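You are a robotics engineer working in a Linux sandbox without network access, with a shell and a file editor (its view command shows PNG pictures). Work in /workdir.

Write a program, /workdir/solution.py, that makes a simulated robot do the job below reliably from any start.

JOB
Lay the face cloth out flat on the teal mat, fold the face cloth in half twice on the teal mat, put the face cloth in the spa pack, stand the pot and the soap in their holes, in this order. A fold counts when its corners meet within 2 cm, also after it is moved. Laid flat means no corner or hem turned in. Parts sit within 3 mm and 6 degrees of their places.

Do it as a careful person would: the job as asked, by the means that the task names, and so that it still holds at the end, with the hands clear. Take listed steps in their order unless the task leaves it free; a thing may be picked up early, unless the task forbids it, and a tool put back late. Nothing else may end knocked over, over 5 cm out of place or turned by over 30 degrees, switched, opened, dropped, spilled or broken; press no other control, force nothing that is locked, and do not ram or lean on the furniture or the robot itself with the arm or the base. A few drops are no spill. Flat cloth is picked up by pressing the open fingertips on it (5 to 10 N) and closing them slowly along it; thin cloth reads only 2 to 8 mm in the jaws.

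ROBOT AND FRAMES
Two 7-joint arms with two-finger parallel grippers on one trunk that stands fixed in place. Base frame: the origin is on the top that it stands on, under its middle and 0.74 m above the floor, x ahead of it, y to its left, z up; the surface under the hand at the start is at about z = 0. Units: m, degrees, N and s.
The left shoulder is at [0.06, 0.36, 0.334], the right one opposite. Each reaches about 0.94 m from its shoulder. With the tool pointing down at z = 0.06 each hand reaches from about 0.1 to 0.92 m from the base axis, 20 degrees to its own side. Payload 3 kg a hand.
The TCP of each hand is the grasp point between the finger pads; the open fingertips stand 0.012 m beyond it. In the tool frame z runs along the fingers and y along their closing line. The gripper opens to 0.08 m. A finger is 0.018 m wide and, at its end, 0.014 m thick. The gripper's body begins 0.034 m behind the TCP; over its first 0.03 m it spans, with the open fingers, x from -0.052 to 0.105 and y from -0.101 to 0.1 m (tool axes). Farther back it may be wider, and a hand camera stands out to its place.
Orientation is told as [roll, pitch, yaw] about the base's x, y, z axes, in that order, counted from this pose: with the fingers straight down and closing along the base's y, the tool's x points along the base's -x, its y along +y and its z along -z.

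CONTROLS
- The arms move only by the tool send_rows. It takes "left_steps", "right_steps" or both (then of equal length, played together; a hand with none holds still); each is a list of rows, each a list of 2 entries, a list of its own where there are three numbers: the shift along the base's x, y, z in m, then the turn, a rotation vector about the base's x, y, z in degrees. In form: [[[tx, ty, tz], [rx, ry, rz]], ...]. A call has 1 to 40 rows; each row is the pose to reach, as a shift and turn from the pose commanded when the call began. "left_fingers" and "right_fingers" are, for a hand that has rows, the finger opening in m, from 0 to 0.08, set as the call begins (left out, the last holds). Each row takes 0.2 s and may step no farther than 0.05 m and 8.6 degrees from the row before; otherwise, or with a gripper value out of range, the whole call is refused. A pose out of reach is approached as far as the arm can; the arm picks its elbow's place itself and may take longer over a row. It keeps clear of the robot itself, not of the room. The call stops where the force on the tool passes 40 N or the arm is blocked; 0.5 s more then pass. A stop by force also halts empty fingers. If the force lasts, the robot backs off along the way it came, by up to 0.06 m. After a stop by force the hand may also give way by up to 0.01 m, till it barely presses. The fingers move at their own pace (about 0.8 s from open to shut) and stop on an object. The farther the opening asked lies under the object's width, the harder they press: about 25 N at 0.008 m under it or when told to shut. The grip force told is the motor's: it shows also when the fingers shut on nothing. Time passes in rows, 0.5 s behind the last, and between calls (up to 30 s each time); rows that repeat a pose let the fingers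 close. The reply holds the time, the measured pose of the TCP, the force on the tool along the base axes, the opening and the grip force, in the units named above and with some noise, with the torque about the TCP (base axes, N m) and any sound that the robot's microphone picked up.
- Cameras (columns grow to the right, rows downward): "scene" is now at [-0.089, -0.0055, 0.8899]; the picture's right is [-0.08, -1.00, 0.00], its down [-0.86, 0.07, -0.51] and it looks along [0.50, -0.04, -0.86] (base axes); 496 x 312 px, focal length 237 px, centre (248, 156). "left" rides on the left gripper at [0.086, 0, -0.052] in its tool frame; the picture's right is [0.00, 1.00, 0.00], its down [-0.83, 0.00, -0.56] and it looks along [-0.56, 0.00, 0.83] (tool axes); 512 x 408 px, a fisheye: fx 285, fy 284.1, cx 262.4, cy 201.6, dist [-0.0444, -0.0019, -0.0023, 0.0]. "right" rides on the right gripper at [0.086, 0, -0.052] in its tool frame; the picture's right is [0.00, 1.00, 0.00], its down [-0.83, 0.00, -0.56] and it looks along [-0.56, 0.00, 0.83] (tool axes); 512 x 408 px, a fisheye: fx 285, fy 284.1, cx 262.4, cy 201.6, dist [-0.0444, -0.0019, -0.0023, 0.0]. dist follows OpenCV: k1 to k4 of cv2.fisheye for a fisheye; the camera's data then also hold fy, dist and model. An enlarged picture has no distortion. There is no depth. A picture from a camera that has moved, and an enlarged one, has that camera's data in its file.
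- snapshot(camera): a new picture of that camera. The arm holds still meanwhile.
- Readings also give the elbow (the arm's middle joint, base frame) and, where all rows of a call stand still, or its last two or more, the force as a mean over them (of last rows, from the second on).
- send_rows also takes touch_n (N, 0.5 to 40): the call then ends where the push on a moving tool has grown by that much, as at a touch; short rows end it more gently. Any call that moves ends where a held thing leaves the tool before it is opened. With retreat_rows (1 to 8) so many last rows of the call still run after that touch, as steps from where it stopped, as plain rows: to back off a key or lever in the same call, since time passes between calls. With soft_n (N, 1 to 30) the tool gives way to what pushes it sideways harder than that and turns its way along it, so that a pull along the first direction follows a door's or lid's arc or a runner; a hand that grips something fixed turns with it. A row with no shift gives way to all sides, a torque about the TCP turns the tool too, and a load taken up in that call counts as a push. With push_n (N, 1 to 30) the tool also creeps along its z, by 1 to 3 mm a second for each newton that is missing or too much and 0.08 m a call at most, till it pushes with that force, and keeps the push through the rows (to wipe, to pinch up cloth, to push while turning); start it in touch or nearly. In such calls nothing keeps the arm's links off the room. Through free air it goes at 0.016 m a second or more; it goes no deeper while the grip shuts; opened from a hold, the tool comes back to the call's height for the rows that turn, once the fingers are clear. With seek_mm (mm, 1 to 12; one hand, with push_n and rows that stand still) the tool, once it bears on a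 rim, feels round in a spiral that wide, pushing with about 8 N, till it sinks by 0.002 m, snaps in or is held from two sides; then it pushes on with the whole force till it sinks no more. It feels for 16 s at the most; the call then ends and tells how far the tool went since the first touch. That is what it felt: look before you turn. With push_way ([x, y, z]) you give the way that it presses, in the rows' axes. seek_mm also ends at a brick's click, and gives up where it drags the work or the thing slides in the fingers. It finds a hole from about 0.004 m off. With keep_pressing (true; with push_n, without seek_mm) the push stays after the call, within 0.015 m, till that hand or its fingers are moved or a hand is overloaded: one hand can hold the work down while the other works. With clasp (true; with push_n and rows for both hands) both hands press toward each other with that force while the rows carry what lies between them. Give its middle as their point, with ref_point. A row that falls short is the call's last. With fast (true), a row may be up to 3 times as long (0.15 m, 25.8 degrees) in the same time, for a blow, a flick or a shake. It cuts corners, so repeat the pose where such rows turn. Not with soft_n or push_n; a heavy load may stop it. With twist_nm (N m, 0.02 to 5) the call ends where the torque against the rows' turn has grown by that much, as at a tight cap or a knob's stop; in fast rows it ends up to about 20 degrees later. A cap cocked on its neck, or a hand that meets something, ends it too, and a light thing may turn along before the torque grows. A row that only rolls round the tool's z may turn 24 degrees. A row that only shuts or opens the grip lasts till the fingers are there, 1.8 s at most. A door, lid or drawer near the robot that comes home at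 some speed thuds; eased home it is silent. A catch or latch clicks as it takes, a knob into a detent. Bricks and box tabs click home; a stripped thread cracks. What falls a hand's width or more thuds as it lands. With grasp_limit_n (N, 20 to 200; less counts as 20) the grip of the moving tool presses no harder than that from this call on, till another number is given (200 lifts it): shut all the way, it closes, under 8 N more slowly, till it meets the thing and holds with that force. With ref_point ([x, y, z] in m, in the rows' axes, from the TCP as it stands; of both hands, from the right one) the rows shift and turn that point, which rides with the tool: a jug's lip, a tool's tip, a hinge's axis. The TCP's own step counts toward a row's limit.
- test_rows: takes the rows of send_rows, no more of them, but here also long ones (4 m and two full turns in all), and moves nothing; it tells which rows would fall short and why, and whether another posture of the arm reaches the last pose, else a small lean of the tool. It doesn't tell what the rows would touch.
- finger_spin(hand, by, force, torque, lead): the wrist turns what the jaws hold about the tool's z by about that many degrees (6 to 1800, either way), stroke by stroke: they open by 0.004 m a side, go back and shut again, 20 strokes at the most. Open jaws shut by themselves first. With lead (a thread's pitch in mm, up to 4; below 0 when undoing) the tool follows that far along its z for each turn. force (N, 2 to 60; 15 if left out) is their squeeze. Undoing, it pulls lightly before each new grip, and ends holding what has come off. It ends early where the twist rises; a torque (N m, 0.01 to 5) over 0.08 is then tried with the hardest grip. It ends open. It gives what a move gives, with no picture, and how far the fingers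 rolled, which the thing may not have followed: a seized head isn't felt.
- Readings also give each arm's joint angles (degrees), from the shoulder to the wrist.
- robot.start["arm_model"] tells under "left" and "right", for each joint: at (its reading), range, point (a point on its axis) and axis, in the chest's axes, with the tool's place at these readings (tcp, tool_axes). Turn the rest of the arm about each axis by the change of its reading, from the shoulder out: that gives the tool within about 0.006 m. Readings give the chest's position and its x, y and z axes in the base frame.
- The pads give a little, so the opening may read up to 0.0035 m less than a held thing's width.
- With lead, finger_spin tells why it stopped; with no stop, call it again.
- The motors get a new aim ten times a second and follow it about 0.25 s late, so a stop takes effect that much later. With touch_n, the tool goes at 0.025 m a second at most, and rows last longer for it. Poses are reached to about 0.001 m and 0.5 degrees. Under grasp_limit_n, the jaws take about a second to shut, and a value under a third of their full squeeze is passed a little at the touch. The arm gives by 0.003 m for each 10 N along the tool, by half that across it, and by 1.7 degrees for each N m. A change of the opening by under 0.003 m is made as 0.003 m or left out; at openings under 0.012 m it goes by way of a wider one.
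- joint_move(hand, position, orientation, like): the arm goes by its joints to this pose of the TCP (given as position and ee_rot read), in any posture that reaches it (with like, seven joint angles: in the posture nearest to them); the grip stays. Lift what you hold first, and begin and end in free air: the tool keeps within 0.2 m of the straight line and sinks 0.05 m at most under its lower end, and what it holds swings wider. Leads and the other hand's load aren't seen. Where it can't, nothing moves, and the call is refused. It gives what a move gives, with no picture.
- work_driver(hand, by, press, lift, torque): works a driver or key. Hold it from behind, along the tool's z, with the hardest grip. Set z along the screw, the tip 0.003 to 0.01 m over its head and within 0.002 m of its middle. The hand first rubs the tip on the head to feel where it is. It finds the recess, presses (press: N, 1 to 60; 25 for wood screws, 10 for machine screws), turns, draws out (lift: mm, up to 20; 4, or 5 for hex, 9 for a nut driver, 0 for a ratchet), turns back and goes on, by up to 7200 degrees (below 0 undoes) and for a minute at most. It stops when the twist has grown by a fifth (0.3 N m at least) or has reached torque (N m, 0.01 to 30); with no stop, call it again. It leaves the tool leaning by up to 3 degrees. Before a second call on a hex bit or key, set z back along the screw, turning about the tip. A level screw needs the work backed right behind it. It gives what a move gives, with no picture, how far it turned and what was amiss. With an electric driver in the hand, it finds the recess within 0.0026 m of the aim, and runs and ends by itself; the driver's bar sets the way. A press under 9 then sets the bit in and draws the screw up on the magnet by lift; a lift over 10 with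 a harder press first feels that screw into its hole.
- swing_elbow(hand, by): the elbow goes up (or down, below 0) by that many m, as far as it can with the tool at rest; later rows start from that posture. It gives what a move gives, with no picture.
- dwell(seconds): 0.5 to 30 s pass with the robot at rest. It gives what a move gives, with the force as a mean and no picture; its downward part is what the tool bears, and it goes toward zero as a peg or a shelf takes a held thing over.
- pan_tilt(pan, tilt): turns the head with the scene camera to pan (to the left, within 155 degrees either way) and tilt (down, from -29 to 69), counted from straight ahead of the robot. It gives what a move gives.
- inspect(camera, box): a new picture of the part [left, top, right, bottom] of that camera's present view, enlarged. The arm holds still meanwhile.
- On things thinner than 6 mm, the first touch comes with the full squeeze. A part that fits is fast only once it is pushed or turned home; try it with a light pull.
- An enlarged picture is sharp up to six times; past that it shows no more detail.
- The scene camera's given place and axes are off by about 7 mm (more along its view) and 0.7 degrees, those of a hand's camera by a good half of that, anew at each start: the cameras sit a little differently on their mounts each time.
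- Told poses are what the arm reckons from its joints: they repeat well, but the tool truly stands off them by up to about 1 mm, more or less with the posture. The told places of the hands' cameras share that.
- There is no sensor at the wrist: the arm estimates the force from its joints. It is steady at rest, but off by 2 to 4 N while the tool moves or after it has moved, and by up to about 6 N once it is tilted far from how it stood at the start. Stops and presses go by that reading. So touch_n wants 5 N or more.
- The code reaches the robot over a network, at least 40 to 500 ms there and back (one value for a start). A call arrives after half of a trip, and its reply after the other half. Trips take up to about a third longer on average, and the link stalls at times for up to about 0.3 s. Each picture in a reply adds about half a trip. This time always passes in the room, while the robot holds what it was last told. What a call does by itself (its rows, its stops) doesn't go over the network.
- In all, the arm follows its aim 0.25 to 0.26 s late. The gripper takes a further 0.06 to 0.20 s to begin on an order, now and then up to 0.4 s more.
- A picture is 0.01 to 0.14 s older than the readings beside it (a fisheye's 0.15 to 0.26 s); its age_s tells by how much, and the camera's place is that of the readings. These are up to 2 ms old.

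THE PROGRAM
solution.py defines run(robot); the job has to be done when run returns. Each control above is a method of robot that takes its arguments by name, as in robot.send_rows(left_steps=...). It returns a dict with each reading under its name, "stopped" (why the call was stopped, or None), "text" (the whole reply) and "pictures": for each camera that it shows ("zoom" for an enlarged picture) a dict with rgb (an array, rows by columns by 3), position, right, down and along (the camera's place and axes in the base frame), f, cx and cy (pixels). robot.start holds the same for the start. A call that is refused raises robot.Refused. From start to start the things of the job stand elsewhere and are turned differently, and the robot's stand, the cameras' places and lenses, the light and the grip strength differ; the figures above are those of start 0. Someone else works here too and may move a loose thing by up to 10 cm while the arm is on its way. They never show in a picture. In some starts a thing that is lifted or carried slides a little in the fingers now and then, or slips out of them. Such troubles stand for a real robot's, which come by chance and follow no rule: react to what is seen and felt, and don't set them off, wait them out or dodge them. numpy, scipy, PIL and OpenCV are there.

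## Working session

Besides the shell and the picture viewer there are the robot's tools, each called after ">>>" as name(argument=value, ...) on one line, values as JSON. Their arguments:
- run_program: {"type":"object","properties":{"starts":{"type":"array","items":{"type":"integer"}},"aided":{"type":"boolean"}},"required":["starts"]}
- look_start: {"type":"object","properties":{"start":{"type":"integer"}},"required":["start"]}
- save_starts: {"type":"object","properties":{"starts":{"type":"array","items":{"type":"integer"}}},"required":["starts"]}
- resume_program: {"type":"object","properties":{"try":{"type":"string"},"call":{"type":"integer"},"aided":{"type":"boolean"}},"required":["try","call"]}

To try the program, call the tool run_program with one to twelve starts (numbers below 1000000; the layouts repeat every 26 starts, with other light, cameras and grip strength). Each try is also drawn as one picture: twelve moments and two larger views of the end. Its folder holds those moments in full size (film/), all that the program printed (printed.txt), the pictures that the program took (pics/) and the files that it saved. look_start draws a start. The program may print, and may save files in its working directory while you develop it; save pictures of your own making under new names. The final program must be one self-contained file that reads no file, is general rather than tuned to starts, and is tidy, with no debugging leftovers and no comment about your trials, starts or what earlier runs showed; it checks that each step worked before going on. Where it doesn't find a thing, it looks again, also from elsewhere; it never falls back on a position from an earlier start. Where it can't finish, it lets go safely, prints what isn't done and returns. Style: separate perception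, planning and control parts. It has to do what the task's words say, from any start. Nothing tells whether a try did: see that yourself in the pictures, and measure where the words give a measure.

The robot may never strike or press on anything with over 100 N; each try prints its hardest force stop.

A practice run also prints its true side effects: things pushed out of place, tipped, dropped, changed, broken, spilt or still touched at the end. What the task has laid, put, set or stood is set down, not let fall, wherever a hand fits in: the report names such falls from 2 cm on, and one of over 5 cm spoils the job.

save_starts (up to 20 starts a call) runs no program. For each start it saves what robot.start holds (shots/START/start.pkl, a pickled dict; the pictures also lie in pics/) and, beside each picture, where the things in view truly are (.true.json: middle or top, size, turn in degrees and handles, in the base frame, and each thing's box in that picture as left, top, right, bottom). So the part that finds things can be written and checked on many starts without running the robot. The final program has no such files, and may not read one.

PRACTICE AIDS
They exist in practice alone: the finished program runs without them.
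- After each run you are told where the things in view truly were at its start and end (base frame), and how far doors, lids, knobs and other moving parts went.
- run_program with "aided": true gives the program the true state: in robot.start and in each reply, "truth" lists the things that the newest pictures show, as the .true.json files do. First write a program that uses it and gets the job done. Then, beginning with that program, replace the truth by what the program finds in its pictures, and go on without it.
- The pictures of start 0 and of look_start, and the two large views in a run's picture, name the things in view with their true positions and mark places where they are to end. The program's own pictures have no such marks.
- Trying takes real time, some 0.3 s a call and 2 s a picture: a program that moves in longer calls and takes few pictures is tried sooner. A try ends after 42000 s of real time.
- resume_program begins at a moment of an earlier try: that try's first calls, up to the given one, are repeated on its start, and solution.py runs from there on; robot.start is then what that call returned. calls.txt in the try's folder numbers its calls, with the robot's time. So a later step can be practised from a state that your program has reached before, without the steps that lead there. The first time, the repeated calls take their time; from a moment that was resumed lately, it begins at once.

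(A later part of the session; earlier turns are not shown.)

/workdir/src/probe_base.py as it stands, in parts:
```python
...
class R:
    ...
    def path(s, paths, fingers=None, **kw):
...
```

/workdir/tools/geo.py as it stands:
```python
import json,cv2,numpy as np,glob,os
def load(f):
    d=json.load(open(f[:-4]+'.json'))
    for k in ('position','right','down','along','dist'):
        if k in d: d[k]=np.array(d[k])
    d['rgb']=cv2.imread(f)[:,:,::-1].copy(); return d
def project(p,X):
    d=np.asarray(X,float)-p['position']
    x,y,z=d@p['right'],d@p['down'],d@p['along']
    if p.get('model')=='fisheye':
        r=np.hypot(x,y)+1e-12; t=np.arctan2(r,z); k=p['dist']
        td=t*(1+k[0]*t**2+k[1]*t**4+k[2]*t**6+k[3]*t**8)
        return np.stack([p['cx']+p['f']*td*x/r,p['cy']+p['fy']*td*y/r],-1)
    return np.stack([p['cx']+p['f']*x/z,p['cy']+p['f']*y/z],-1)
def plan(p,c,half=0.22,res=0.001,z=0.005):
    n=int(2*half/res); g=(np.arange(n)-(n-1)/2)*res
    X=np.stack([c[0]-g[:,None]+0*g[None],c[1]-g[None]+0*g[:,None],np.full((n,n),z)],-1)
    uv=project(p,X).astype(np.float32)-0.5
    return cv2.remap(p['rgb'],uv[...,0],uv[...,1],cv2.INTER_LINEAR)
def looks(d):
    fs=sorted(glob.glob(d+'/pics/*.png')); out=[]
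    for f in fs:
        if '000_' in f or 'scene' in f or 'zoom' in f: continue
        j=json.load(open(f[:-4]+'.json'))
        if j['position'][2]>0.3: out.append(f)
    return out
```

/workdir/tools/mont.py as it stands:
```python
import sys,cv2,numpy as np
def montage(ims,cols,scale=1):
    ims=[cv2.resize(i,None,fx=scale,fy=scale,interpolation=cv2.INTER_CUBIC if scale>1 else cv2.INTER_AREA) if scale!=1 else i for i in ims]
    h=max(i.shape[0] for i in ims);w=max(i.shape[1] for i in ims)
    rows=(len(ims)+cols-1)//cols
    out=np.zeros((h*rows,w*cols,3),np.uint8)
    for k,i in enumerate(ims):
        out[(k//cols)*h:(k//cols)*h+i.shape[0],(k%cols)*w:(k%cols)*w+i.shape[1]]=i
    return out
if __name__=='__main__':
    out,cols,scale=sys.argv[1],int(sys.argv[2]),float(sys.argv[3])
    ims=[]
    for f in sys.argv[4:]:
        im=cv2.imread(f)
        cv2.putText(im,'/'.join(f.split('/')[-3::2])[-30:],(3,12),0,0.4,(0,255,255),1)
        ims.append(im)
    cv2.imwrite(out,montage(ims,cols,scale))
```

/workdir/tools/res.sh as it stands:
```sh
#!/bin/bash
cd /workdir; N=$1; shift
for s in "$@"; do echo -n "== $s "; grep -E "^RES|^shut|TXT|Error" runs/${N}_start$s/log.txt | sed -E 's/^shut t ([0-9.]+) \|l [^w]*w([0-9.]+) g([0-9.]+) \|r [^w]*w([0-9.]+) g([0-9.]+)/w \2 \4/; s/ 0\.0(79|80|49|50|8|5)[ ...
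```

>>> run_program(starts=[2,28,80,106,5,31,57,83,12,38,11,63], aided=true)

```text
start 2: the program ran to its end; ended at 128 s after 71 calls; force stops 0; side effects: spa tray was pushed out of place; picture: runs/018_start2/film.png
truly, at the start (base frame, m): face cloth middle [0.415, -0.277, 0.018], its own corners [[0.288, -0.312, 0.016], [0.457, -0.397, 0.007], [0.533, -0.265, 0.007], [0.367, -0.152, 0.011]], 40% lying open; teal mat top [0.5, -0.06, 0.0], turned 90.0 degrees; spa pack top [0.545, 0.489, 0.004], turned -81.0 degrees; spa pack middle [0.551, 0.451, 0.018], turned -81.0 degrees; night cream pot middle [0.418, 0.243, 0.016], turned 101.0 degrees; boxed soap middle [0.347, 0.32, 0.014], turned -52.0 degrees; face cloth tray middle [0.416, -0.276, 0.02], turned 64.0 degrees
truly, at the end (base frame, m): face cloth middle [0.543, 0.509, 0.022], its own corners [[0.642, 0.615, 0.049], [0.591, 0.427, 0.007], [0.61, 0.42, 0.007], [0.612, 0.437, 0.043]], 31% lying open; teal mat top [0.5, -0.06, 0.0], turned 90.0 degrees; spa pack top [0.545, 0.489, 0.004], turned -81.0 degrees; spa pack middle [0.551, 0.451, 0.018], turned -81.0 degrees; night cream pot middle [0.418, 0.243, 0.016], turned 101.0 degrees; boxed soap middle [0.347, 0.32, 0.014], turned -52.0 degrees; face cloth tray middle [0.408, -0.326, 0.02], turned 63.0 degrees

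start 28: the program ran to its end; ended at 184 s after 96 calls; force stops 0; side effects: spa tray was pushed out of place; picture: runs/018_start28/film.png
truly, at the start (base frame, m): face cloth middle [0.415, -0.277, 0.018], its own corners [[0.288, -0.312, 0.016], [0.457, -0.396, 0.007], [0.533, -0.265, 0.007], [0.367, -0.152, 0.011]], 40% lying open; teal mat top [0.5, -0.06, 0.0], turned 90.0 degrees; spa pack top [0.544, 0.489, 0.004], turned -81.0 degrees; spa pack middle [0.551, 0.452, 0.018], turned -81.0 degrees; night cream pot middle [0.418, 0.243, 0.016], turned 101.0 degrees; boxed soap middle [0.347, 0.32, 0.014], turned -52.0 degrees; face cloth tray middle [0.416, -0.276, 0.02], turned 64.0 degrees
truly, at the end (base frame, m): face cloth middle [0.541, 0.482, 0.022], its own corners [[0.625, 0.438, 0.02], [0.63, 0.441, 0.007], [0.634, 0.435, 0.011], [0.614, 0.423, 0.009]], 25% lying open; teal mat top [0.5, -0.06, 0.0], turned 90.0 degrees; spa pack top [0.544, 0.489, 0.004], turned -81.0 degrees; spa pack middle [0.551, 0.452, 0.018], turned -81.0 degrees; night cream pot middle [0.418, 0.243, 0.016], turned 101.0 degrees; boxed soap middle [0.347, 0.32, 0.014], turned -52.0 degrees; face cloth tray middle [0.407, -0.326, 0.02], turned 63.0 degrees

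start 80: the program crashed; ended at 115 s after 55 calls; force stops 0; side effects: none; picture: runs/018_start80/film.png
truly, at the start (base frame, m): face cloth middle [0.415, -0.277, 0.018], its own corners [[0.288, -0.312, 0.016], [0.457, -0.396, 0.007], [0.533, -0.265, 0.007], [0.367, -0.152, 0.011]], 40% lying open; teal mat top [0.5, -0.06, 0.0], turned 90.0 degrees; spa pack top [0.544, 0.489, 0.004], turned -81.0 degrees; spa pack middle [0.551, 0.452, 0.018], turned -81.0 degrees; night cream pot middle [0.418, 0.243, 0.016], turned 101.0 degrees; boxed soap middle [0.347, 0.32, 0.014], turned -52.0 degrees; face cloth tray middle [0.416, -0.276, 0.02], turned 64.0 degrees
truly, at the end (base frame, m): face cloth middle [0.655, -0.079, 0.02], its own corners [[0.602, -0.048, 0.03], [0.611, -0.175, 0.003], [0.744, -0.109, -0.064], [0.63, -0.118, 0.003]], 26% lying open; teal mat top [0.5, -0.06, 0.0], turned 90.0 degrees; spa pack top [0.544, 0.489, 0.004], turned -81.0 degrees; spa pack middle [0.551, 0.452, 0.018], turned -81.0 degrees; night cream pot middle [0.418, 0.243, 0.016], turned 101.0 degrees; boxed soap middle [0.347, 0.32, 0.014], turned -52.0 degrees; face cloth tray middle [0.407, -0.324, 0.02], turned 63.0 degrees
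Traceback (most recent call last):
  File "solution.py", line 263, in run
    yc,c,t=flat(robot,r,st,0.065)
           ~~~~^^^^^^^^^^^^^^^^^^
  File "solution.py", line 197, in flat
    if t['lies_open']<0.95: raise RuntimeError('not flat')
                            ^^^^^^^^^^^^^^^^^^^^^^^^^^^^^^
RuntimeError: not flat

start 106: the program ran to its end; ended at 122 s after 68 calls; force stops 0; side effects: spa tray was pushed out of place; picture: runs/018_start106/film.png
truly, at the start (base frame, m): face cloth middle [0.415, -0.277, 0.018], its own corners [[0.288, -0.312, 0.016], [0.457, -0.396, 0.007], [0.533, -0.265, 0.007], [0.367, -0.152, 0.011]], 40% lying open; teal mat top [0.5, -0.06, 0.0], turned 90.0 degrees; spa pack top [0.544, 0.489, 0.004], turned -81.0 degrees; spa pack middle [0.551, 0.452, 0.018], turned -81.0 degrees; night cream pot middle [0.418, 0.243, 0.016], turned 101.0 degrees; boxed soap middle [0.347, 0.32, 0.014], turned -52.0 degrees; face cloth tray middle [0.416, -0.276, 0.02], turned 64.0 degrees
truly, at the end (base frame, m): face cloth middle [0.542, 0.502, 0.021], its own corners [[0.631, 0.585, 0.022], [0.595, 0.42, 0.007], [0.613, 0.415, 0.007], [0.603, 0.428, 0.052]], 32% lying open; teal mat top [0.5, -0.06, 0.0], turned 90.0 degrees; spa pack top [0.544, 0.489, 0.004], turned -81.0 degrees; spa pack middle [0.551, 0.452, 0.018], turned -81.0 degrees; night cream pot middle [0.418, 0.243, 0.016], turned 101.0 degrees; boxed soap middle [0.347, 0.32, 0.014], turned -52.0 degrees; face cloth tray middle [0.408, -0.327, 0.02], turned 63.0 degrees

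start 5: the program ran to its end; ended at 134 s after 71 calls; force stops 0; side effects: none; picture: runs/018_start5/film.png
truly, at the start (base frame, m): face cloth middle [0.379, -0.3, 0.018], its own corners [[0.293, -0.4, 0.016], [0.481, -0.376, 0.007], [0.471, -0.225, 0.007], [0.27, -0.223, 0.011]], 39% lying open; teal mat top [0.5, -0.01, 0.0], turned 90.0 degrees; spa pack top [0.577, 0.413, 0.004], turned -99.0 degrees; spa pack middle [0.571, 0.375, 0.018], turned -99.0 degrees; night cream pot middle [0.387, 0.277, 0.016], turned 86.0 degrees; boxed soap middle [0.338, 0.359, 0.014], turned -166.0 degrees; face cloth tray middle [0.38, -0.299, 0.02], turned 97.0 degrees
truly, at the end (base frame, m): face cloth middle [0.582, 0.413, 0.017], its own corners [[0.621, 0.33, 0.021], [0.633, 0.338, 0.007], [0.634, 0.321, 0.007], [0.617, 0.31, 0.01]], 29% lying open; teal mat top [0.5, -0.01, 0.0], turned 90.0 degrees; spa pack top [0.577, 0.413, 0.004], turned -99.0 degrees; spa pack middle [0.571, 0.375, 0.018], turned -99.0 degrees; night cream pot middle [0.387, 0.277, 0.016], turned 86.0 degrees; boxed soap middle [0.338, 0.359, 0.014], turned -166.0 degrees; face cloth tray middle [0.38, -0.299, 0.02], turned 97.0 degrees

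start 31: the program ran to its end; ended at 132 s after 71 calls; force stops 0; side effects: none; picture: runs/018_start31/film.png
truly, at the start (base frame, m): face cloth middle [0.379, -0.3, 0.018], its own corners [[0.293, -0.4, 0.016], [0.481, -0.376, 0.007], [0.471, -0.225, 0.007], [0.27, -0.223, 0.011]], 39% lying open; teal mat top [0.5, -0.01, 0.0], turned 90.0 degrees; spa pack top [0.577, 0.412, 0.004], turned -99.0 degrees; spa pack middle [0.571, 0.375, 0.018], turned -99.0 degrees; night cream pot middle [0.387, 0.277, 0.016], turned 86.0 degrees; boxed soap middle [0.338, 0.359, 0.014], turned -166.0 degrees; face cloth tray middle [0.38, -0.299, 0.02], turned 97.0 degrees
truly, at the end (base frame, m): face cloth middle [0.582, 0.409, 0.022], its own corners [[0.628, 0.334, 0.037], [0.63, 0.345, 0.007], [0.639, 0.341, 0.012], [0.623, 0.329, 0.012]], 24% lying open; teal mat top [0.5, -0.01, 0.0], turned 90.0 degrees; spa pack top [0.577, 0.412, 0.004], turned -99.0 degrees; spa pack middle [0.571, 0.375, 0.018], turned -99.0 degrees; night cream pot middle [0.387, 0.277, 0.016], turned 86.0 degrees; boxed soap middle [0.338, 0.359, 0.014], turned -166.0 degrees; face cloth tray middle [0.38, -0.299, 0.02], turned 97.0 degrees

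start 57: the program ran to its end; ended at 135 s after 65 calls; force stops 0; side effects: none; picture: runs/018_start57/film.png
truly, at the start (base frame, m): face cloth middle [0.379, -0.3, 0.018], its own corners [[0.293, -0.4, 0.016], [0.481, -0.376, 0.007], [0.471, -0.225, 0.007], [0.27, -0.223, 0.011]], 39% lying open; teal mat top [0.5, -0.01, 0.0], turned 90.0 degrees; spa pack top [0.577, 0.413, 0.004], turned -99.0 degrees; spa pack middle [0.571, 0.375, 0.018], turned -99.0 degrees; night cream pot middle [0.387, 0.277, 0.016], turned 86.0 degrees; boxed soap middle [0.338, 0.359, 0.014], turned -166.0 degrees; face cloth tray middle [0.38, -0.299, 0.02], turned 97.0 degrees
truly, at the end (base frame, m): face cloth middle [0.58, 0.422, 0.023], its own corners [[0.691, 0.45, 0.044], [0.631, 0.38, 0.007], [0.633, 0.365, 0.007], [0.601, 0.335, 0.022]], 29% lying open; teal mat top [0.5, -0.01, 0.0], turned 90.0 degrees; spa pack top [0.577, 0.413, 0.004], turned -99.0 degrees; spa pack middle [0.571, 0.375, 0.018], turned -99.0 degrees; night cream pot middle [0.387, 0.277, 0.016], turned 86.0 degrees; boxed soap middle [0.338, 0.359, 0.014], turned -166.0 degrees; face cloth tray middle [0.38, -0.299, 0.02], turned 97.0 degrees

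start 83: the program ran to its end; ended at 123 s after 65 calls; force stops 0; side effects: none; picture: runs/018_start83/film.png
truly, at the start (base frame, m): face cloth middle [0.379, -0.3, 0.018], its own corners [[0.293, -0.4, 0.016], [0.481, -0.376, 0.007], [0.471, -0.225, 0.007], [0.27, -0.223, 0.011]], 39% lying open; teal mat top [0.5, -0.01, 0.0], turned 90.0 degrees; spa pack top [0.577, 0.412, 0.004], turned -99.0 degrees; spa pack middle [0.571, 0.375, 0.018], turned -99.0 degrees; night cream pot middle [0.387, 0.277, 0.016], turned 86.0 degrees; boxed soap middle [0.338, 0.359, 0.014], turned -166.0 degrees; face cloth tray middle [0.38, -0.299, 0.02], turned 97.0 degrees
truly, at the end (base frame, m): face cloth middle [0.58, 0.397, 0.018], its own corners [[0.622, 0.314, 0.035], [0.63, 0.324, 0.007], [0.624, 0.305, 0.007], [0.617, 0.3, 0.028]], 27% lying open; teal mat top [0.5, -0.01, 0.0], turned 90.0 degrees; spa pack top [0.577, 0.412, 0.004], turned -99.0 degrees; spa pack middle [0.571, 0.375, 0.018], turned -99.0 degrees; night cream pot middle [0.387, 0.277, 0.016], turned 86.0 degrees; boxed soap middle [0.338, 0.359, 0.014], turned -166.0 degrees; face cloth tray middle [0.38, -0.299, 0.02], turned 97.0 degrees

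start 12: the program ran to its end; ended at 129 s after 76 calls; force stops 0; side effects: none; picture: runs/018_start12/film.png
truly, at the start (base frame, m): face cloth middle [0.36, -0.246, 0.018], its own corners [[0.232, -0.279, 0.016], [0.4, -0.366, 0.007], [0.478, -0.236, 0.007], [0.314, -0.12, 0.011]], 40% lying open; teal mat top [0.5, -0.01, 0.0], turned 90.0 degrees; spa pack top [0.584, 0.301, 0.004], turned 94.0 degrees; spa pack middle [0.581, 0.339, 0.018], turned 94.0 degrees; night cream pot middle [0.381, 0.289, 0.016], turned 117.0 degrees; boxed soap middle [0.33, 0.363, 0.014], turned 68.0 degrees; face cloth tray middle [0.361, -0.245, 0.02], turned 63.0 degrees
truly, at the end (base frame, m): face cloth middle [0.509, 0.005, 0.006], its own corners [[0.575, 0.16, 0.005], [0.566, -0.142, 0.003], [0.583, -0.143, 0.003], [0.58, 0.156, 0.007]], 54% lying open; teal mat top [0.5, -0.01, 0.0], turned 90.0 degrees; spa pack top [0.584, 0.301, 0.004], turned 94.0 degrees; spa pack middle [0.581, 0.339, 0.018], turned 94.0 degrees; night cream pot middle [0.381, 0.289, 0.016], turned 117.0 degrees; boxed soap middle [0.33, 0.363, 0.014], turned 68.0 degrees; face cloth tray middle [0.355, -0.282, 0.02], turned 62.0 degrees

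start 38: the program ran to its end; ended at 113 s after 74 calls; force stops 0; side effects: none; picture: runs/018_start38/film.png
truly, at the start (base frame, m): face cloth middle [0.36, -0.246, 0.018], its own corners [[0.232, -0.279, 0.016], [0.4, -0.366, 0.007], [0.478, -0.236, 0.007], [0.314, -0.12, 0.011]], 40% lying open; teal mat top [0.5, -0.01, 0.0], turned 90.0 degrees; spa pack top [0.584, 0.301, 0.004], turned 94.0 degrees; spa pack middle [0.581, 0.339, 0.018], turned 94.0 degrees; night cream pot middle [0.381, 0.289, 0.016], turned 117.0 degrees; boxed soap middle [0.33, 0.363, 0.014], turned 68.0 degrees; face cloth tray middle [0.361, -0.245, 0.02], turned 63.0 degrees
truly, at the end (base frame, m): face cloth middle [0.525, 0.035, 0.007], its own corners [[0.614, 0.176, 0.008], [0.559, -0.117, 0.003], [0.562, -0.126, 0.008], [0.614, 0.165, 0.018]], 51% lying open; teal mat top [0.5, -0.01, 0.0], turned 90.0 degrees; spa pack top [0.586, 0.309, 0.004], turned 94.0 degrees; spa pack middle [0.584, 0.347, 0.018], turned 94.0 degrees; night cream pot middle [0.381, 0.289, 0.016], turned 117.0 degrees; boxed soap middle [0.33, 0.363, 0.014], turned 68.0 degrees; face cloth tray middle [0.354, -0.28, 0.02], turned 63.0 degrees

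start 11: the program ran to its end; ended at 121 s after 74 calls; force stops 0; side effects: none; picture: runs/018_start11/film.png
truly, at the start (base frame, m): face cloth middle [0.45, -0.257, 0.018], its own corners [[0.361, -0.354, 0.016], [0.55, -0.336, 0.007], [0.543, -0.184, 0.007], [0.343, -0.176, 0.011]], 40% lying open; teal mat top [0.5, -0.01, 0.0], turned 90.0 degrees; spa pack top [0.575, 0.421, 0.004], turned -86.0 degrees; spa pack middle [0.578, 0.383, 0.018], turned -86.0 degrees; night cream pot middle [0.41, 0.286, 0.016], turned 100.0 degrees; boxed soap middle [0.384, 0.374, 0.014], turned 131.0 degrees; face cloth tray middle [0.451, -0.255, 0.02], turned 96.0 degrees
truly, at the end (base frame, m): face cloth middle [0.515, 0.069, 0.009], its own corners [[0.578, 0.216, 0.007], [0.554, -0.083, 0.003], [0.569, -0.089, 0.003], [0.587, 0.21, 0.006]], 50% lying open; teal mat top [0.5, -0.01, 0.0], turned 90.0 degrees; spa pack middle [0.584, 0.397, 0.018], turned -86.0 degrees; night cream pot middle [0.41, 0.286, 0.016], turned 100.0 degrees; boxed soap middle [0.384, 0.374, 0.014], turned 131.0 degrees; face cloth tray middle [0.453, -0.265, 0.02], turned 96.0 degrees

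start 63: the program crashed; ended at 114 s after 55 calls; force stops 0; side effects: none; picture: runs/018_start63/film.png
truly, at the start (base frame, m): face cloth middle [0.45, -0.257, 0.018], its own corners [[0.361, -0.354, 0.016], [0.55, -0.336, 0.007], [0.543, -0.184, 0.007], [0.343, -0.176, 0.011]], 40% lying open; teal mat top [0.5, -0.01, 0.0], turned 90.0 degrees; spa pack top [0.575, 0.421, 0.004], turned -86.0 degrees; spa pack middle [0.578, 0.383, 0.018], turned -86.0 degrees; night cream pot middle [0.41, 0.286, 0.016], turned 100.0 degrees; boxed soap middle [0.384, 0.374, 0.014], turned 131.0 degrees; face cloth tray middle [0.451, -0.255, 0.02], turned 96.0 degrees
truly, at the end (base frame, m): face cloth middle [0.464, -0.055, 0.008], its own corners [[0.333, 0.118, 0.003], [0.38, -0.111, 0.003], [0.601, -0.17, 0.005], [0.627, 0.048, 0.003]], 80% lying open; teal mat top [0.5, -0.01, 0.0], turned 90.0 degrees; spa pack top [0.575, 0.421, 0.004], turned -86.0 degrees; spa pack middle [0.578, 0.383, 0.018], turned -86.0 degrees; night cream pot middle [0.41, 0.286, 0.016], turned 100.0 degrees; boxed soap middle [0.384, 0.374, 0.014], turned 131.0 degrees; face cloth tray middle [0.452, -0.266, 0.02], turned 96.0 degrees
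Traceback (most recent call last):
  File "solution.py", line 263, in run
    yc,c,t=flat(robot,r,st,0.065)
           ~~~~^^^^^^^^^^^^^^^^^^
  File "solution.py", line 197, in flat
    if t['lies_open']<0.95: raise RuntimeError('not flat')
                            ^^^^^^^^^^^^^^^^^^^^^^^^^^^^^^
RuntimeError: not flat
```

```bash
cd /workdir && tools/res.sh 018 2 28 80 106 5 31 57 83 12 38 11 63 | sed 's/along //; s/across //; s/, / /g' | grep -v -E "^  off"
```

```text
== 2 w 0.0046;w 0.0042 0.0059;
  first 0.065 0.86 0.034 [0.298 0.223 0.295 0.228];w 0.008 0.0084;
  lay 1.0 0.008 [0.297 0.299 0.3   0.292];w 0.0046 0.0046;
  fold1 45 0.54 0.018 [-9.  7.  1.] [-12.   4.   0.];w 0.008;
  held (0.042 0.003 0.025 8) [182 -77 -81 -24] [18 -9 2 -12] max 263;
  fold2 0.4 0.044 [195 -66 -70 -58] [19 -7 4 -14] max 265 [12  3  3 33];
  swept 0.4 0.033 [177 -59 -63 -56] [31 -11 0 -21] max 241 [ 4  3  3 26];w 0.0136;
  pack (0.07 0.012 12) 0.31 0.069 [140 -48 -55 -38] [28 -23 -4 -2] max 197 [49  7  7 43];
== 28 w 0.0043;w 0.004 0.0043;
  first 0.065 0.76 0.044 [0.297 0.198 0.289 0.224];w 0.0036 0.004;
  lay 1.0 0.015 [0.292 0.294 0.3   0.297];w 0.0058 0.0036;
  lay 1.0 0.018 [0.297 0.288 0.291 0.299];w 0.004 0.004;
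  lay 1.0 0.024 [0.287 0.29  0.301 0.297];w 0.004 0.005;
  fold1 65 0.52 0.017 [ 4.  5. -4.] [ 2.  4. -5.];w 0.0086;
  held (0.05 0.003 0.025 12) [36 -31 -35 31] [-4 10 9 -15] max 72;
  fold2 0.27 0.049 [-1 9 5 -12] [-3 8 7 -10] max 27 [24  3  8 16];
  swept 0.27 0.046 [-2 9 5 -12] [-3 7 6 -11] max 27 [22  3  7 13];
  swept 0.26 0.047 [-3 11 7 -15] [-3 5 4 -8] max 28 [22  3  7 13];w 0.0144;
  pack (0.08 0.006 12) 0.25 0.057 [4 7 1 -11] [-1 4 8 -12] max 24 [20  7 11  9];
== 80 w 0.0043;w 0.0043 0.0068;
  first 0.065 0.87 0.043 [0.296 0.256 0.289 0.223];w 0.0072 0.0076;
  lay 1.0 0.014 [0.293 0.297 0.3   0.3  ];w 0.0076 0.0072;   TXT stopped in row 3 (left hand): the held thing left the tool; the commanded pose is now the measured one;
  lay 0.35 0.039 [0.125 0.288 0.252 0.113];   TXT left hand out of reach approached as far as the arm can: row 1 (row 1: the arm would meet the other arm; short by 0.007 m and 0.0 de;w 0.0 0.0072;   TXT left hand out of reach approached as far as the arm can: row 6 (row 6: the arm would meet the other arm; short by 0.024 m and 0.0 de;   TXT right hand out of reach approached as far as the arm can: row 2 (row 2: the arm would meet the other arm; short by 0.038 m and 2.0 d;   TXT right hand out of reach approached as far as the arm can: row 6 (row 6: the arm would meet the other arm; short by 0.021 m and 1.0 d;
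  lay 0.26 0.08 [0.127 0.148 0.114 0.075];
== 106 w 0.0044;w 0.0036 0.0052;
  first 0.065 0.82 0.035 [0.297 0.187 0.286 0.22 ];w 0.0036 0.0044;
  lay 1.0 0.008 [0.294 0.302 0.301 0.296];w 0.004 0.0044;
  fold1 45 0.52 0.017 [-2.  8. -3.] [-10.   7.  -1.];w 0.0072;
  held (0.042 0.003 0.045 12) [156 -72 -80 -5] [36 -13 -3 -21] max 239;
  fold2 0.39 0.041 [172 -56 -64 -52] [38 -12 -2 -24] max 239 [ 3  3  4 21];w 0.0108;
  pack (0.07 -0.004 12) 0.32 0.06 [123 -42 -47 -34] [20 -16 2 -8] max 170 [22  7  7 52];
== 5 w 0.0043;w 0.0041 0.0084;
  first 0.065 0.79 0.029 [0.299 0.175 0.291 0.237];w 0.0054 0.0035;
  lay 1.0 0.008 [0.298 0.297 0.301 0.298];w 0.0043 0.0043;
  fold1 65 0.54 0.017 [-11.   3.   0.] [-12.   3.  -5.];w 0.0081;
  held (0.05 0.003 0.045 8) [34 -32 -35 32] [-6 -1 11 -2] max 71;
  fold2 0.29 0.044 [3 8 5 -15] [-7 -1 11 -2] max 23 [20  3  7 15];
  swept 0.29 0.044 [3 8 5 -15] [-7 -1 11 -2] max 23 [20  3  7 15];
  swept 0.29 0.042 [3 8 5 -15] [-6 -1 11 -2] max 23 [20  3  7 15];w 0.0165;
  pack (0.07 0.012 12) 0.29 0.036 [5 13 -4 -15] [-5 7 8 -9] max 32 [21  7  7 10];
== 31 w 0.0044;w 0.0044 0.0065;
  first 0.065 0.84 0.035 [0.3   0.193 0.28  0.224];w 0.0075 0.0044;
  lay 1.0 0.007 [0.295 0.297 0.3   0.3  ];w 0.0047 0.0049;
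  fold1 85 0.53 0.017 [-2.  5. -5.] [-8.  3. -4.];w 0.0094;
  held (0.045 -0.002 0.045 8) [32 -30 -33 31] [-9 5 13 -10] max 68;
  fold2 0.28 0.045 [4 6 3 -11] [-3 -1 8 -5] max 19 [23  3  7 19];
  swept 0.28 0.045 [4 6 3 -11] [-3 -1 8 -5] max 19 [23  3  7 19];
  swept 0.28 0.038 [4 6 3 -11] [-3 -1 8 -5] max 19 [23  3  7 19];w 0.0224;
  pack (0.08 0.006 12) 0.24 0.052 [-3 8 4 -8] [-2 0 9 -7] max 20 [37  7 12 12];
== 57 w 0.0072;w 0.004 0.0066;
  first 0.065 0.84 0.035 [0.3   0.179 0.282 0.222];w 0.0062 0.0032;
  lay 1.0 0.008 [0.297 0.302 0.301 0.292];w 0.0048 0.0046;
  fold1 45 0.54 0.017 [-5. 11.  1.] [-2. 10. -5.];w 0.0064;
  held (0.042 0.003 0.07 8) [85 -52 -62 28] [41 -6 -4 -30] max 153;
  fold2 0.35 0.04 [106 -30 -41 -34] [42 -8 -6 -27] max 156 [ 3  3  8 20];w 0.0172;
  pack (0.075 0.015 16) 0.29 0.071 [68 -3 -18 -47] [52 -8 -6 -38] max 146 [44  7  7 22];
== 83 w 0.0043;w 0.004 0.006;
  first 0.065 0.82 0.046 [0.3   0.191 0.277 0.22 ];w 0.0067 0.0029;
  lay 1.0 0.007 [0.298 0.3   0.302 0.3  ];w 0.0042 0.0043;
  fold1 65 0.53 0.017 [-5.  4. -3.] [-10.   3.  -2.];w 0.0102;
  held (0.05 -0.002 0.07 12) [42 -39 -42 39] [-13 4 14 -5] max 88;
  fold2 0.28 0.04 [5 5 2 -11] [-4 -3 7 -2] max 16 [22  3  6 17];w 0.0143;
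  pack (0.07 -0.004 12) 0.27 0.04 [3 13 -6 -11] [-1 7 1 -6] max 27 [35  7  7 28];
== 12 w 0.004;w 0.0038 0.004;
  first 0.065 0.91 0.046 [0.297 0.24  0.288 0.228];w 0.004 0.0029;
  lay 1.0 0.008 [0.298 0.296 0.301 0.299];w 0.004 0.0041;   TXT left hand out of reach approached as far as the arm can: row 1 (row 1: joint 5 6 at its end (1 is at the shoulder); short by 0.013 ;
  fold1 85 0.53 0.018 [-5.  4. -2.] [-17.   1.   0.];   TXT left hand out of reach approached as far as the arm can: row 1 (row 1: joint 5 6 at its end (1 is at the shoulder); short by 0.005 ;   TXT left hand out of reach approached as far as the arm can: row 2 (row 2: joint 5 6 7 at its end (1 is at the shoulder); short by 0.0;w 0.0;   TXT left hand out of reach approached as far as the arm can: row 1 (row 1: joint 5 6 7 at its end (1 is at the shoulder); short by 0.0;   TXT left hand out of reach approached as far as the arm can: row 1 (row 1: joint 6 7 at its end (1 is at the shoulder); short by 0.007 ;   TXT left hand out of reach approached as far as the arm can: row 1 (row 1: joint 6 7 at its end (1 is at the shoulder); short by 0.006 ;w 0.0;   TXT left hand out of reach approached as far as the arm can: row 1 (row 1: joint 6 7 at its end (1 is at the shoulder); short by 0.01 m;   TXT left hand out of reach approached as far as the arm can: row 1 (row 1: joint 6 7 at its end (1 is at the shoulder); short by 0.007 ;
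  held (0.045 0.01 0.03 8) [152 -150 -151 148] [-1 -10 7 4] max 303;   TXT left hand out of reach approached as far as the arm can: row 1 (row 1: joint 6 7 at its end (1 is at the shoulder); short by 0.02 m;   TXT left hand out of reach approached as far as the arm can: row 1 (row 1: joint 6 7 at its end (1 is at the shoulder); short by 0.026 ;
  fold2 0.54 0.018 [152 -150 -151 148] [-1 -10 7 4] max 303 [5 3 3 7];   TXT left hand out of reach approached as far as the arm can: row 1 (row 1: joint 6 7 at its end (1 is at the shoulder); short by 0.016 ;   TXT left hand out of reach approached as far as the arm can: row 1 (row 1: joint 6 7 at its end (1 is at the shoulder); short by 0.007 ;w 0.0;   TXT left hand out of reach approached as far as the arm can: row 1 (row 1: joint 6 7 at its end (1 is at the shoulder); short by 0.011 ;   TXT left hand out of reach approached as far as the arm can: row 1 (row 1: joint 6 7 at its end (1 is at the shoulder); short by 0.029 ;   TXT left hand out of reach approached as far as the arm can: row 1 (row 1: joint 6 7 at its end (1 is at the shoulder); short by 0.012 ;   TXT left hand out of reach approached as far as the arm can: row 1 (row 1: joint 6 7 at its end (1 is at the shoulder); short by 0.018 ;   TXT left hand out of reach approached as far as the arm can: row 1 (row 1: joint 6 7 at its end (1 is at the shoulder); short by 0.027 ;
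  pack (0.07 0.012 12) 0.54 0.018 [152 -150 -151 148] [-1 -10 7 4] max 303 [5 3 3 7];
== 38 w 0.0046;w 0.0043 0.0046;
  first 0.065 0.82 0.039 [0.298 0.216 0.284 0.263];w 0.0046 0.0038;
  lay 1.0 0.013 [0.295 0.3   0.298 0.294];w 0.0043 0.0043;   TXT left hand out of reach approached as far as the arm can: row 1 (row 1: joint 5 6 at its end (1 is at the shoulder); short by 0.022 ;
  fold1 45 0.54 0.018 [-5. 10. -9.] [-5.  8. -5.];   TXT left hand out of reach approached as far as the arm can: row 2 (row 2: joint 5 6 at its end (1 is at the shoulder); short by 0.012 ;   TXT left hand out of reach approached as far as the arm can: row 2 (row 2: joint 6 7 at its end (1 is at the shoulder); short by 0.011 ;w 0.0;   TXT left hand out of reach approached as far as the arm can: row 1 (row 1: joint 6 7 at its end (1 is at the shoulder); short by 0.009 ;   TXT left hand out of reach approached as far as the arm can: row 1 (row 1: joint 6 7 at its end (1 is at the shoulder); short by 0.007 ;   TXT left hand out of reach approached as far as the arm can: row 1 (row 1: joint 6 7 at its end (1 is at the shoulder); short by 0.006 ;w 0.007;   TXT left hand out of reach approached as far as the arm can: row 2 (row 2: joint 6 7 at its end (1 is at the shoulder); short by 0.011 ;
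  held (0.036 0.003 0.03 12) [154 -145 -153 145] [4 -9 -5 9] max 307;   TXT left hand out of reach approached as far as the arm can: row 1 (row 1: joint 6 7 at its end (1 is at the shoulder); short by 0.025 ;   TXT left hand out of reach approached as far as the arm can: row 1 (row 1: joint 6 7 at its end (1 is at the shoulder); short by 0.021 ;
  fold2 0.53 0.019 [153 -143 -152 142] [21 -24 -21 25] max 307 [ 8  3  8 18];   TXT left hand out of reach approached as far as the arm can: row 1 (row 1: joint 6 7 at its end (1 is at the shoulder); short by 0.029 ;   TXT left hand out of reach approached as far as the arm can: row 1 (row 1: joint 6 7 at its end (1 is at the shoulder); short by 0.006 ;w 0.0086;   TXT left hand out of reach approached as far as the arm can: row 1 (row 1: joint 6 7 at its end (1 is at the shoulder); short by 0.022 ;   TXT left hand out of reach approached as far as the arm can: row 1 (row 1: joint 6 7 at its end (1 is at the shoulder); short by 0.021 ;   TXT left hand out of reach approached as far as the arm can: row 1 (row 1: joint 6 7 at its end (1 is at the shoulder); short by 0.012 ;   TXT left hand out of reach approached as far as the arm can: row 1 (row 1: joint 6 7 at its end (1 is at the shoulder); short by 0.017 ;   TXT left hand out of reach approached as far as the arm can: row 1 (row 1: joint 6 7 at its end (1 is at the shoulder); short by 0.027 ;
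  pack (0.08 0.006 12) 0.51 0.026 [152 -142 -150 140] [27 -28 -25 27] max 306 [ 8  3  8 18];
== 11 w 0.0041;w 0.0037 0.0065;
  first 0.065 0.82 0.038 [0.296 0.161 0.287 0.229];w 0.0058 0.0037;
  lay 1.0 0.007 [0.298 0.297 0.302 0.297];w 0.0041 0.0044;   TXT left hand out of reach approached as far as the arm can: row 1 (row 1: joint 5 6 at its end (1 is at the shoulder); short by 0.012 ;
  fold1 65 0.53 0.02 [-8.  4.  1.] [-15.   4.   0.];   TXT left hand out of reach approached as far as the arm can: row 2 (row 2: joint 5 6 at its end (1 is at the shoulder); short by 0.007 ;   TXT left hand out of reach approached as far as the arm can: row 2 (row 2: joint 6 7 at its end (1 is at the shoulder); short by 0.008 ;w 0.0;   TXT left hand out of reach approached as far as the arm can: row 1 (row 1: joint 6 7 at its end (1 is at the shoulder); short by 0.026 ;   TXT left hand out of reach approached as far as the arm can: row 1 (row 1: joint 6 7 at its end (1 is at the shoulder); short by 0.007 ;   TXT left hand out of reach approached as far as the arm can: row 1 (row 1: joint 6 7 at its end (1 is at the shoulder); short by 0.005 ;w 0.0071;   TXT left hand out of reach approached as far as the arm can: row 1 (row 1: joint 6 7 at its end (1 is at the shoulder); short by 0.003 ;
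  held (0.045 0.01 0.055 12) [151 -148 -151 147] [-15 3 18 -5] max 303;   TXT left hand out of reach approached as far as the arm can: row 1 (row 1: joint 6 7 at its end (1 is at the shoulder); short by 0.023 ;   TXT left hand out of reach approached as far as the arm can: row 1 (row 1: joint 6 7 at its end (1 is at the shoulder); short by 0.021 ;
  fold2 0.53 0.021 [152 -147 -151 147] [-5 -6 9 2] max 303 [6 3 3 6];   TXT left hand out of reach approached as far as the arm can: row 1 (row 1: joint 6 7 at its end (1 is at the shoulder); short by 0.029 ;   TXT left hand out of reach approached as far as the arm can: row 1 (row 1: joint 6 7 at its end (1 is at the shoulder); short by 0.006 ;w 0.0078;   TXT left hand out of reach approached as far as the arm can: row 1 (row 1: joint 6 7 at its end (1 is at the shoulder); short by 0.019 ;   TXT left hand out of reach approached as far as the arm can: row 2 (row 2: joint 6 7 at its end (1 is at the shoulder); short by 0.042 ;   TXT left hand out of reach approached as far as the arm can: row 2 (row 2: joint 6 7 at its end (1 is at the shoulder); short by 0.012 ;   TXT left hand out of reach approached as far as the arm can: row 1 (row 1: joint 6 7 at its end (1 is at the shoulder); short by 0.023 ;   TXT left hand out of reach approached as far as the arm can: row 1 (row 1: joint 6 7 at its end (1 is at the shoulder); short by 0.027 ;
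  pack (0.075 0.015 16) 0.5 0.044 [152 -147 -152 146] [6 -18 -3 15] max 305 [7 3 3 6];
== 63 w 0.0044;w 0.0044 0.0062;
  first 0.065 0.71 0.031 [0.241 0.085 0.265 0.223];w 0.0042 0.0097;
  lay 0.85 0.037 [0.224 0.253 0.256 0.299];w 0.0 0.0;
  lay 0.85 0.036 [0.224 0.253 0.257 0.299];w 0.0046 0.0081;
  lay 0.8 0.043 [0.234 0.229 0.22  0.302];
```

```bash
cd /workdir && ls runs/016_start2 runs/017_start2; for r in 015 016 017; do grep -n -A8 "^def fold1" runs/${r}_start2/*.py | cut -c1-220 | head -12; done; for r in 016 017; do grep -B7 "RES fold1" runs/${r}_start12/log.txt | cut -c1-250; done
```

```text
runs/016_start2:
calls.txt
film
film.png
log.txt
pics
printed.txt
solution.py

runs/017_start2:
calls.txt
film
film.png
log.txt
pics
printed.txt
solution.py
227:def fold1(robot,r,yc,c,w=0.04,zr=0.028,bias=0.005,xe=0.44):
228-    a=(c[0,:2]+c[3,:2])/2; b=(c[1,:2]+c[2,:2])/2; e=(a-b)/np.linalg.norm(a-b); th=ang(e); n=np.array([e[1],-e[0]])
229-    pl=a-e*0.018+n*(bias-0.001); pr=b+e*0.018+n*(bias+0.001); sep=np.linalg.norm(pl-pr); m=(pl+pr)/2
230-    down(r,{'left':(*pl,th-180),'right':(*pr,th)},z=0.016,fingers={'left':w,'right':w}); pinch(r,['left','right'])
231-    go(r,[pair(m,sep,th,0.10),pair(m,sep,th,0.17),pair((xe+0.19,yc),sep,90,0.175)],step=0.03)
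232-    go(r,[pair((xe+0.16,yc),sep,90,0.15),pair((xe+0.03,yc),sep,90,zr+0.015),pair((xe,yc),sep,90,zr)],step=0.025)
233-    go(r,[pair((xe,yc),sep,90,zr)],fingers={'left':0.05,'right':0.05})
234-    c,t=look(r,yc,'fold1'); print('RES fold1',t['lies_open'],t['top_z'],np.round((c[0]-c[3])*1000),np.round((c[1]-c[2])*1000))
235-    return c,t
230:def fold1(robot,r,yc,c,w=0.04,zr=0.028,bias=0.0,xe=0.44,roll=0):
231-    a=(c[0,:2]+c[3,:2])/2; b=(c[1,:2]+c[2,:2])/2; e=(a-b)/np.linalg.norm(a-b); th=ang(e); n=np.array([e[1],-e[0]])
232-    pl=a-e*0.018+n*bias; pr=b+e*0.018+n*bias; sep=np.linalg.norm(pl-pr); m=(pl+pr)/2
233-    down(r,{'left':(*pl,th-180),'right':(*pr,th)},z=0.016,fingers={'left':w,'right':w}); pinch(r,['left','right'])
234-    go(r,[pair(m,sep,th,0.10),pair(m,sep,th,0.17),pair((xe+0.19,yc),sep,90,0.175)],step=0.03)
235-    zr+=roll*0.00085; lean=lambda p:((*p[0],0,roll),(*p[1],0,-roll))
236-    go(r,[pair((xe+0.16,yc),sep,90,0.15),lean(pair((xe+0.03,yc),sep,90,zr+0.015)),lean(pair((xe,yc),sep,90,zr))],step=0.025)
237-    go(r,[lean(pair((xe,yc),sep,90,zr))],fingers={'left':0.05,'right':0.05})
238-    c,t=look(r,yc,'fold1'); print('RES fold1',t['lies_open'],t['top_z'],np.round((c[0]-c[3])*1000),np.round((c[1]-c[2])*1000))
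held t 63.1 cloth [[0.379, 0.155, 0.032], [0.37, -0.134, 0.018], [0.646, -0.145, 0.003], [0.643, 0.154, 0.003]] 0.94 0.044
lay2 t 67.1 cloth [[0.343, 0.15, 0.003], [0.351, -0.148, 0.003], [0.646, -0.145, 0.003], [0.643, 0.154, 0.003]] 1.0 0.008
RES lay 1.0 0.008 [0.298 0.295 0.299 0.3  ]
down t 72.5 |l [0.4961, 0.1347, 0.0169] F[-0.2, -0.8, 3.5] w0.0401 g0.0 |r [0.503, -0.1288, 0.0175] F[2.0, 0.9, 3.0] w0.0403 g0.1
press t 74.0 |l [0.4964, 0.1345, 0.0162] F[-1.2, 0.8, 8.3] w0.0401 g0.1 |r [0.5031, -0.1286, 0.0168] F[0.3, 0.7, 8.4] w0.0403 g0.8
shut t 77.0 |l [0.4969, 0.1344, 0.0162] F[-0.4, 0.8, 7.6] w0.004 g43.9 |r [0.5032, -0.1286, 0.0177] F[2.3, 2.1, 7.8] w0.0041 g43.5
fold1 t 86.8 cloth [[0.573, 0.161, 0.005], [0.574, -0.138, 0.003], [0.581, -0.146, 0.008], [0.581, 0.149, 0.004]] 0.53 0.024
RES fold1 0.53 0.024 [-8. 12.  1.] [-7.  8. -5.]
lay2 t 64.9 cloth [[0.347, 0.159, 0.003], [0.347, -0.138, 0.003], [0.647, -0.141, 0.003], [0.643, 0.157, 0.003]] 1.0 0.008
RES lay 1.0 0.008 [0.297 0.3   0.298 0.296]
RES f1 variant 0
down t 70.2 |l [0.4946, 0.1409, 0.0171] F[1.0, -0.4, 4.0] w0.0401 g0.0 |r [0.4968, -0.1227, 0.0176] F[0.4, 0.0, 3.3] w0.0403 g0.0
press t 71.6 |l [0.4943, 0.1408, 0.0162] F[1.2, 0.5, 7.7] w0.0401 g0.2 |r [0.4968, -0.1227, 0.0169] F[-1.4, -0.2, 7.9] w0.0403 g0.0
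shut t 74.2 |l [0.4944, 0.1404, 0.0161] F[1.4, -0.1, 7.4] w0.004 g44.5 |r [0.4971, -0.1227, 0.0167] F[-0.8, 0.4, 8.1] w0.0041 g44.1
fold1 t 84.5 cloth [[0.574, 0.159, 0.005], [0.575, -0.141, 0.003], [0.589, -0.143, 0.005], [0.582, 0.151, 0.005]] 0.55 0.018
RES fold1 0.55 0.018 [-8.  8.  0.] [-14.   2.  -2.]
```

```bash
cd /workdir && cat > /tmp/v.py <<'E'
import sys; sys.path.insert(0,'tools')
from geo import *
from mont import montage
ims=[]
for s in (28,5,31,83):
    fs=sorted(glob.glob(f'runs/018_start{s}/pics/*.png'))
    z=[i for i,f in enumerate(fs) if 'zoom' in f]
    for f in [fs[z[0]-1],fs[z[0]+1],fs[z[0]+2],fs[-1]]:
        im=cv2.imread(f)
        if f in (fs[z[0]+2],fs[-1]): im=cv2.resize(im[70:290,130:400],None,fx=1.7,fy=1.7,interpolation=cv2.INTER_CUBIC)
        else: im=im[30:404,30:489]
        ims.append(im)
cv2.imwrite('view/m.png',montage(ims,4,0.85))
E
python3 /tmp/v.py
```

```text
(no output)
```

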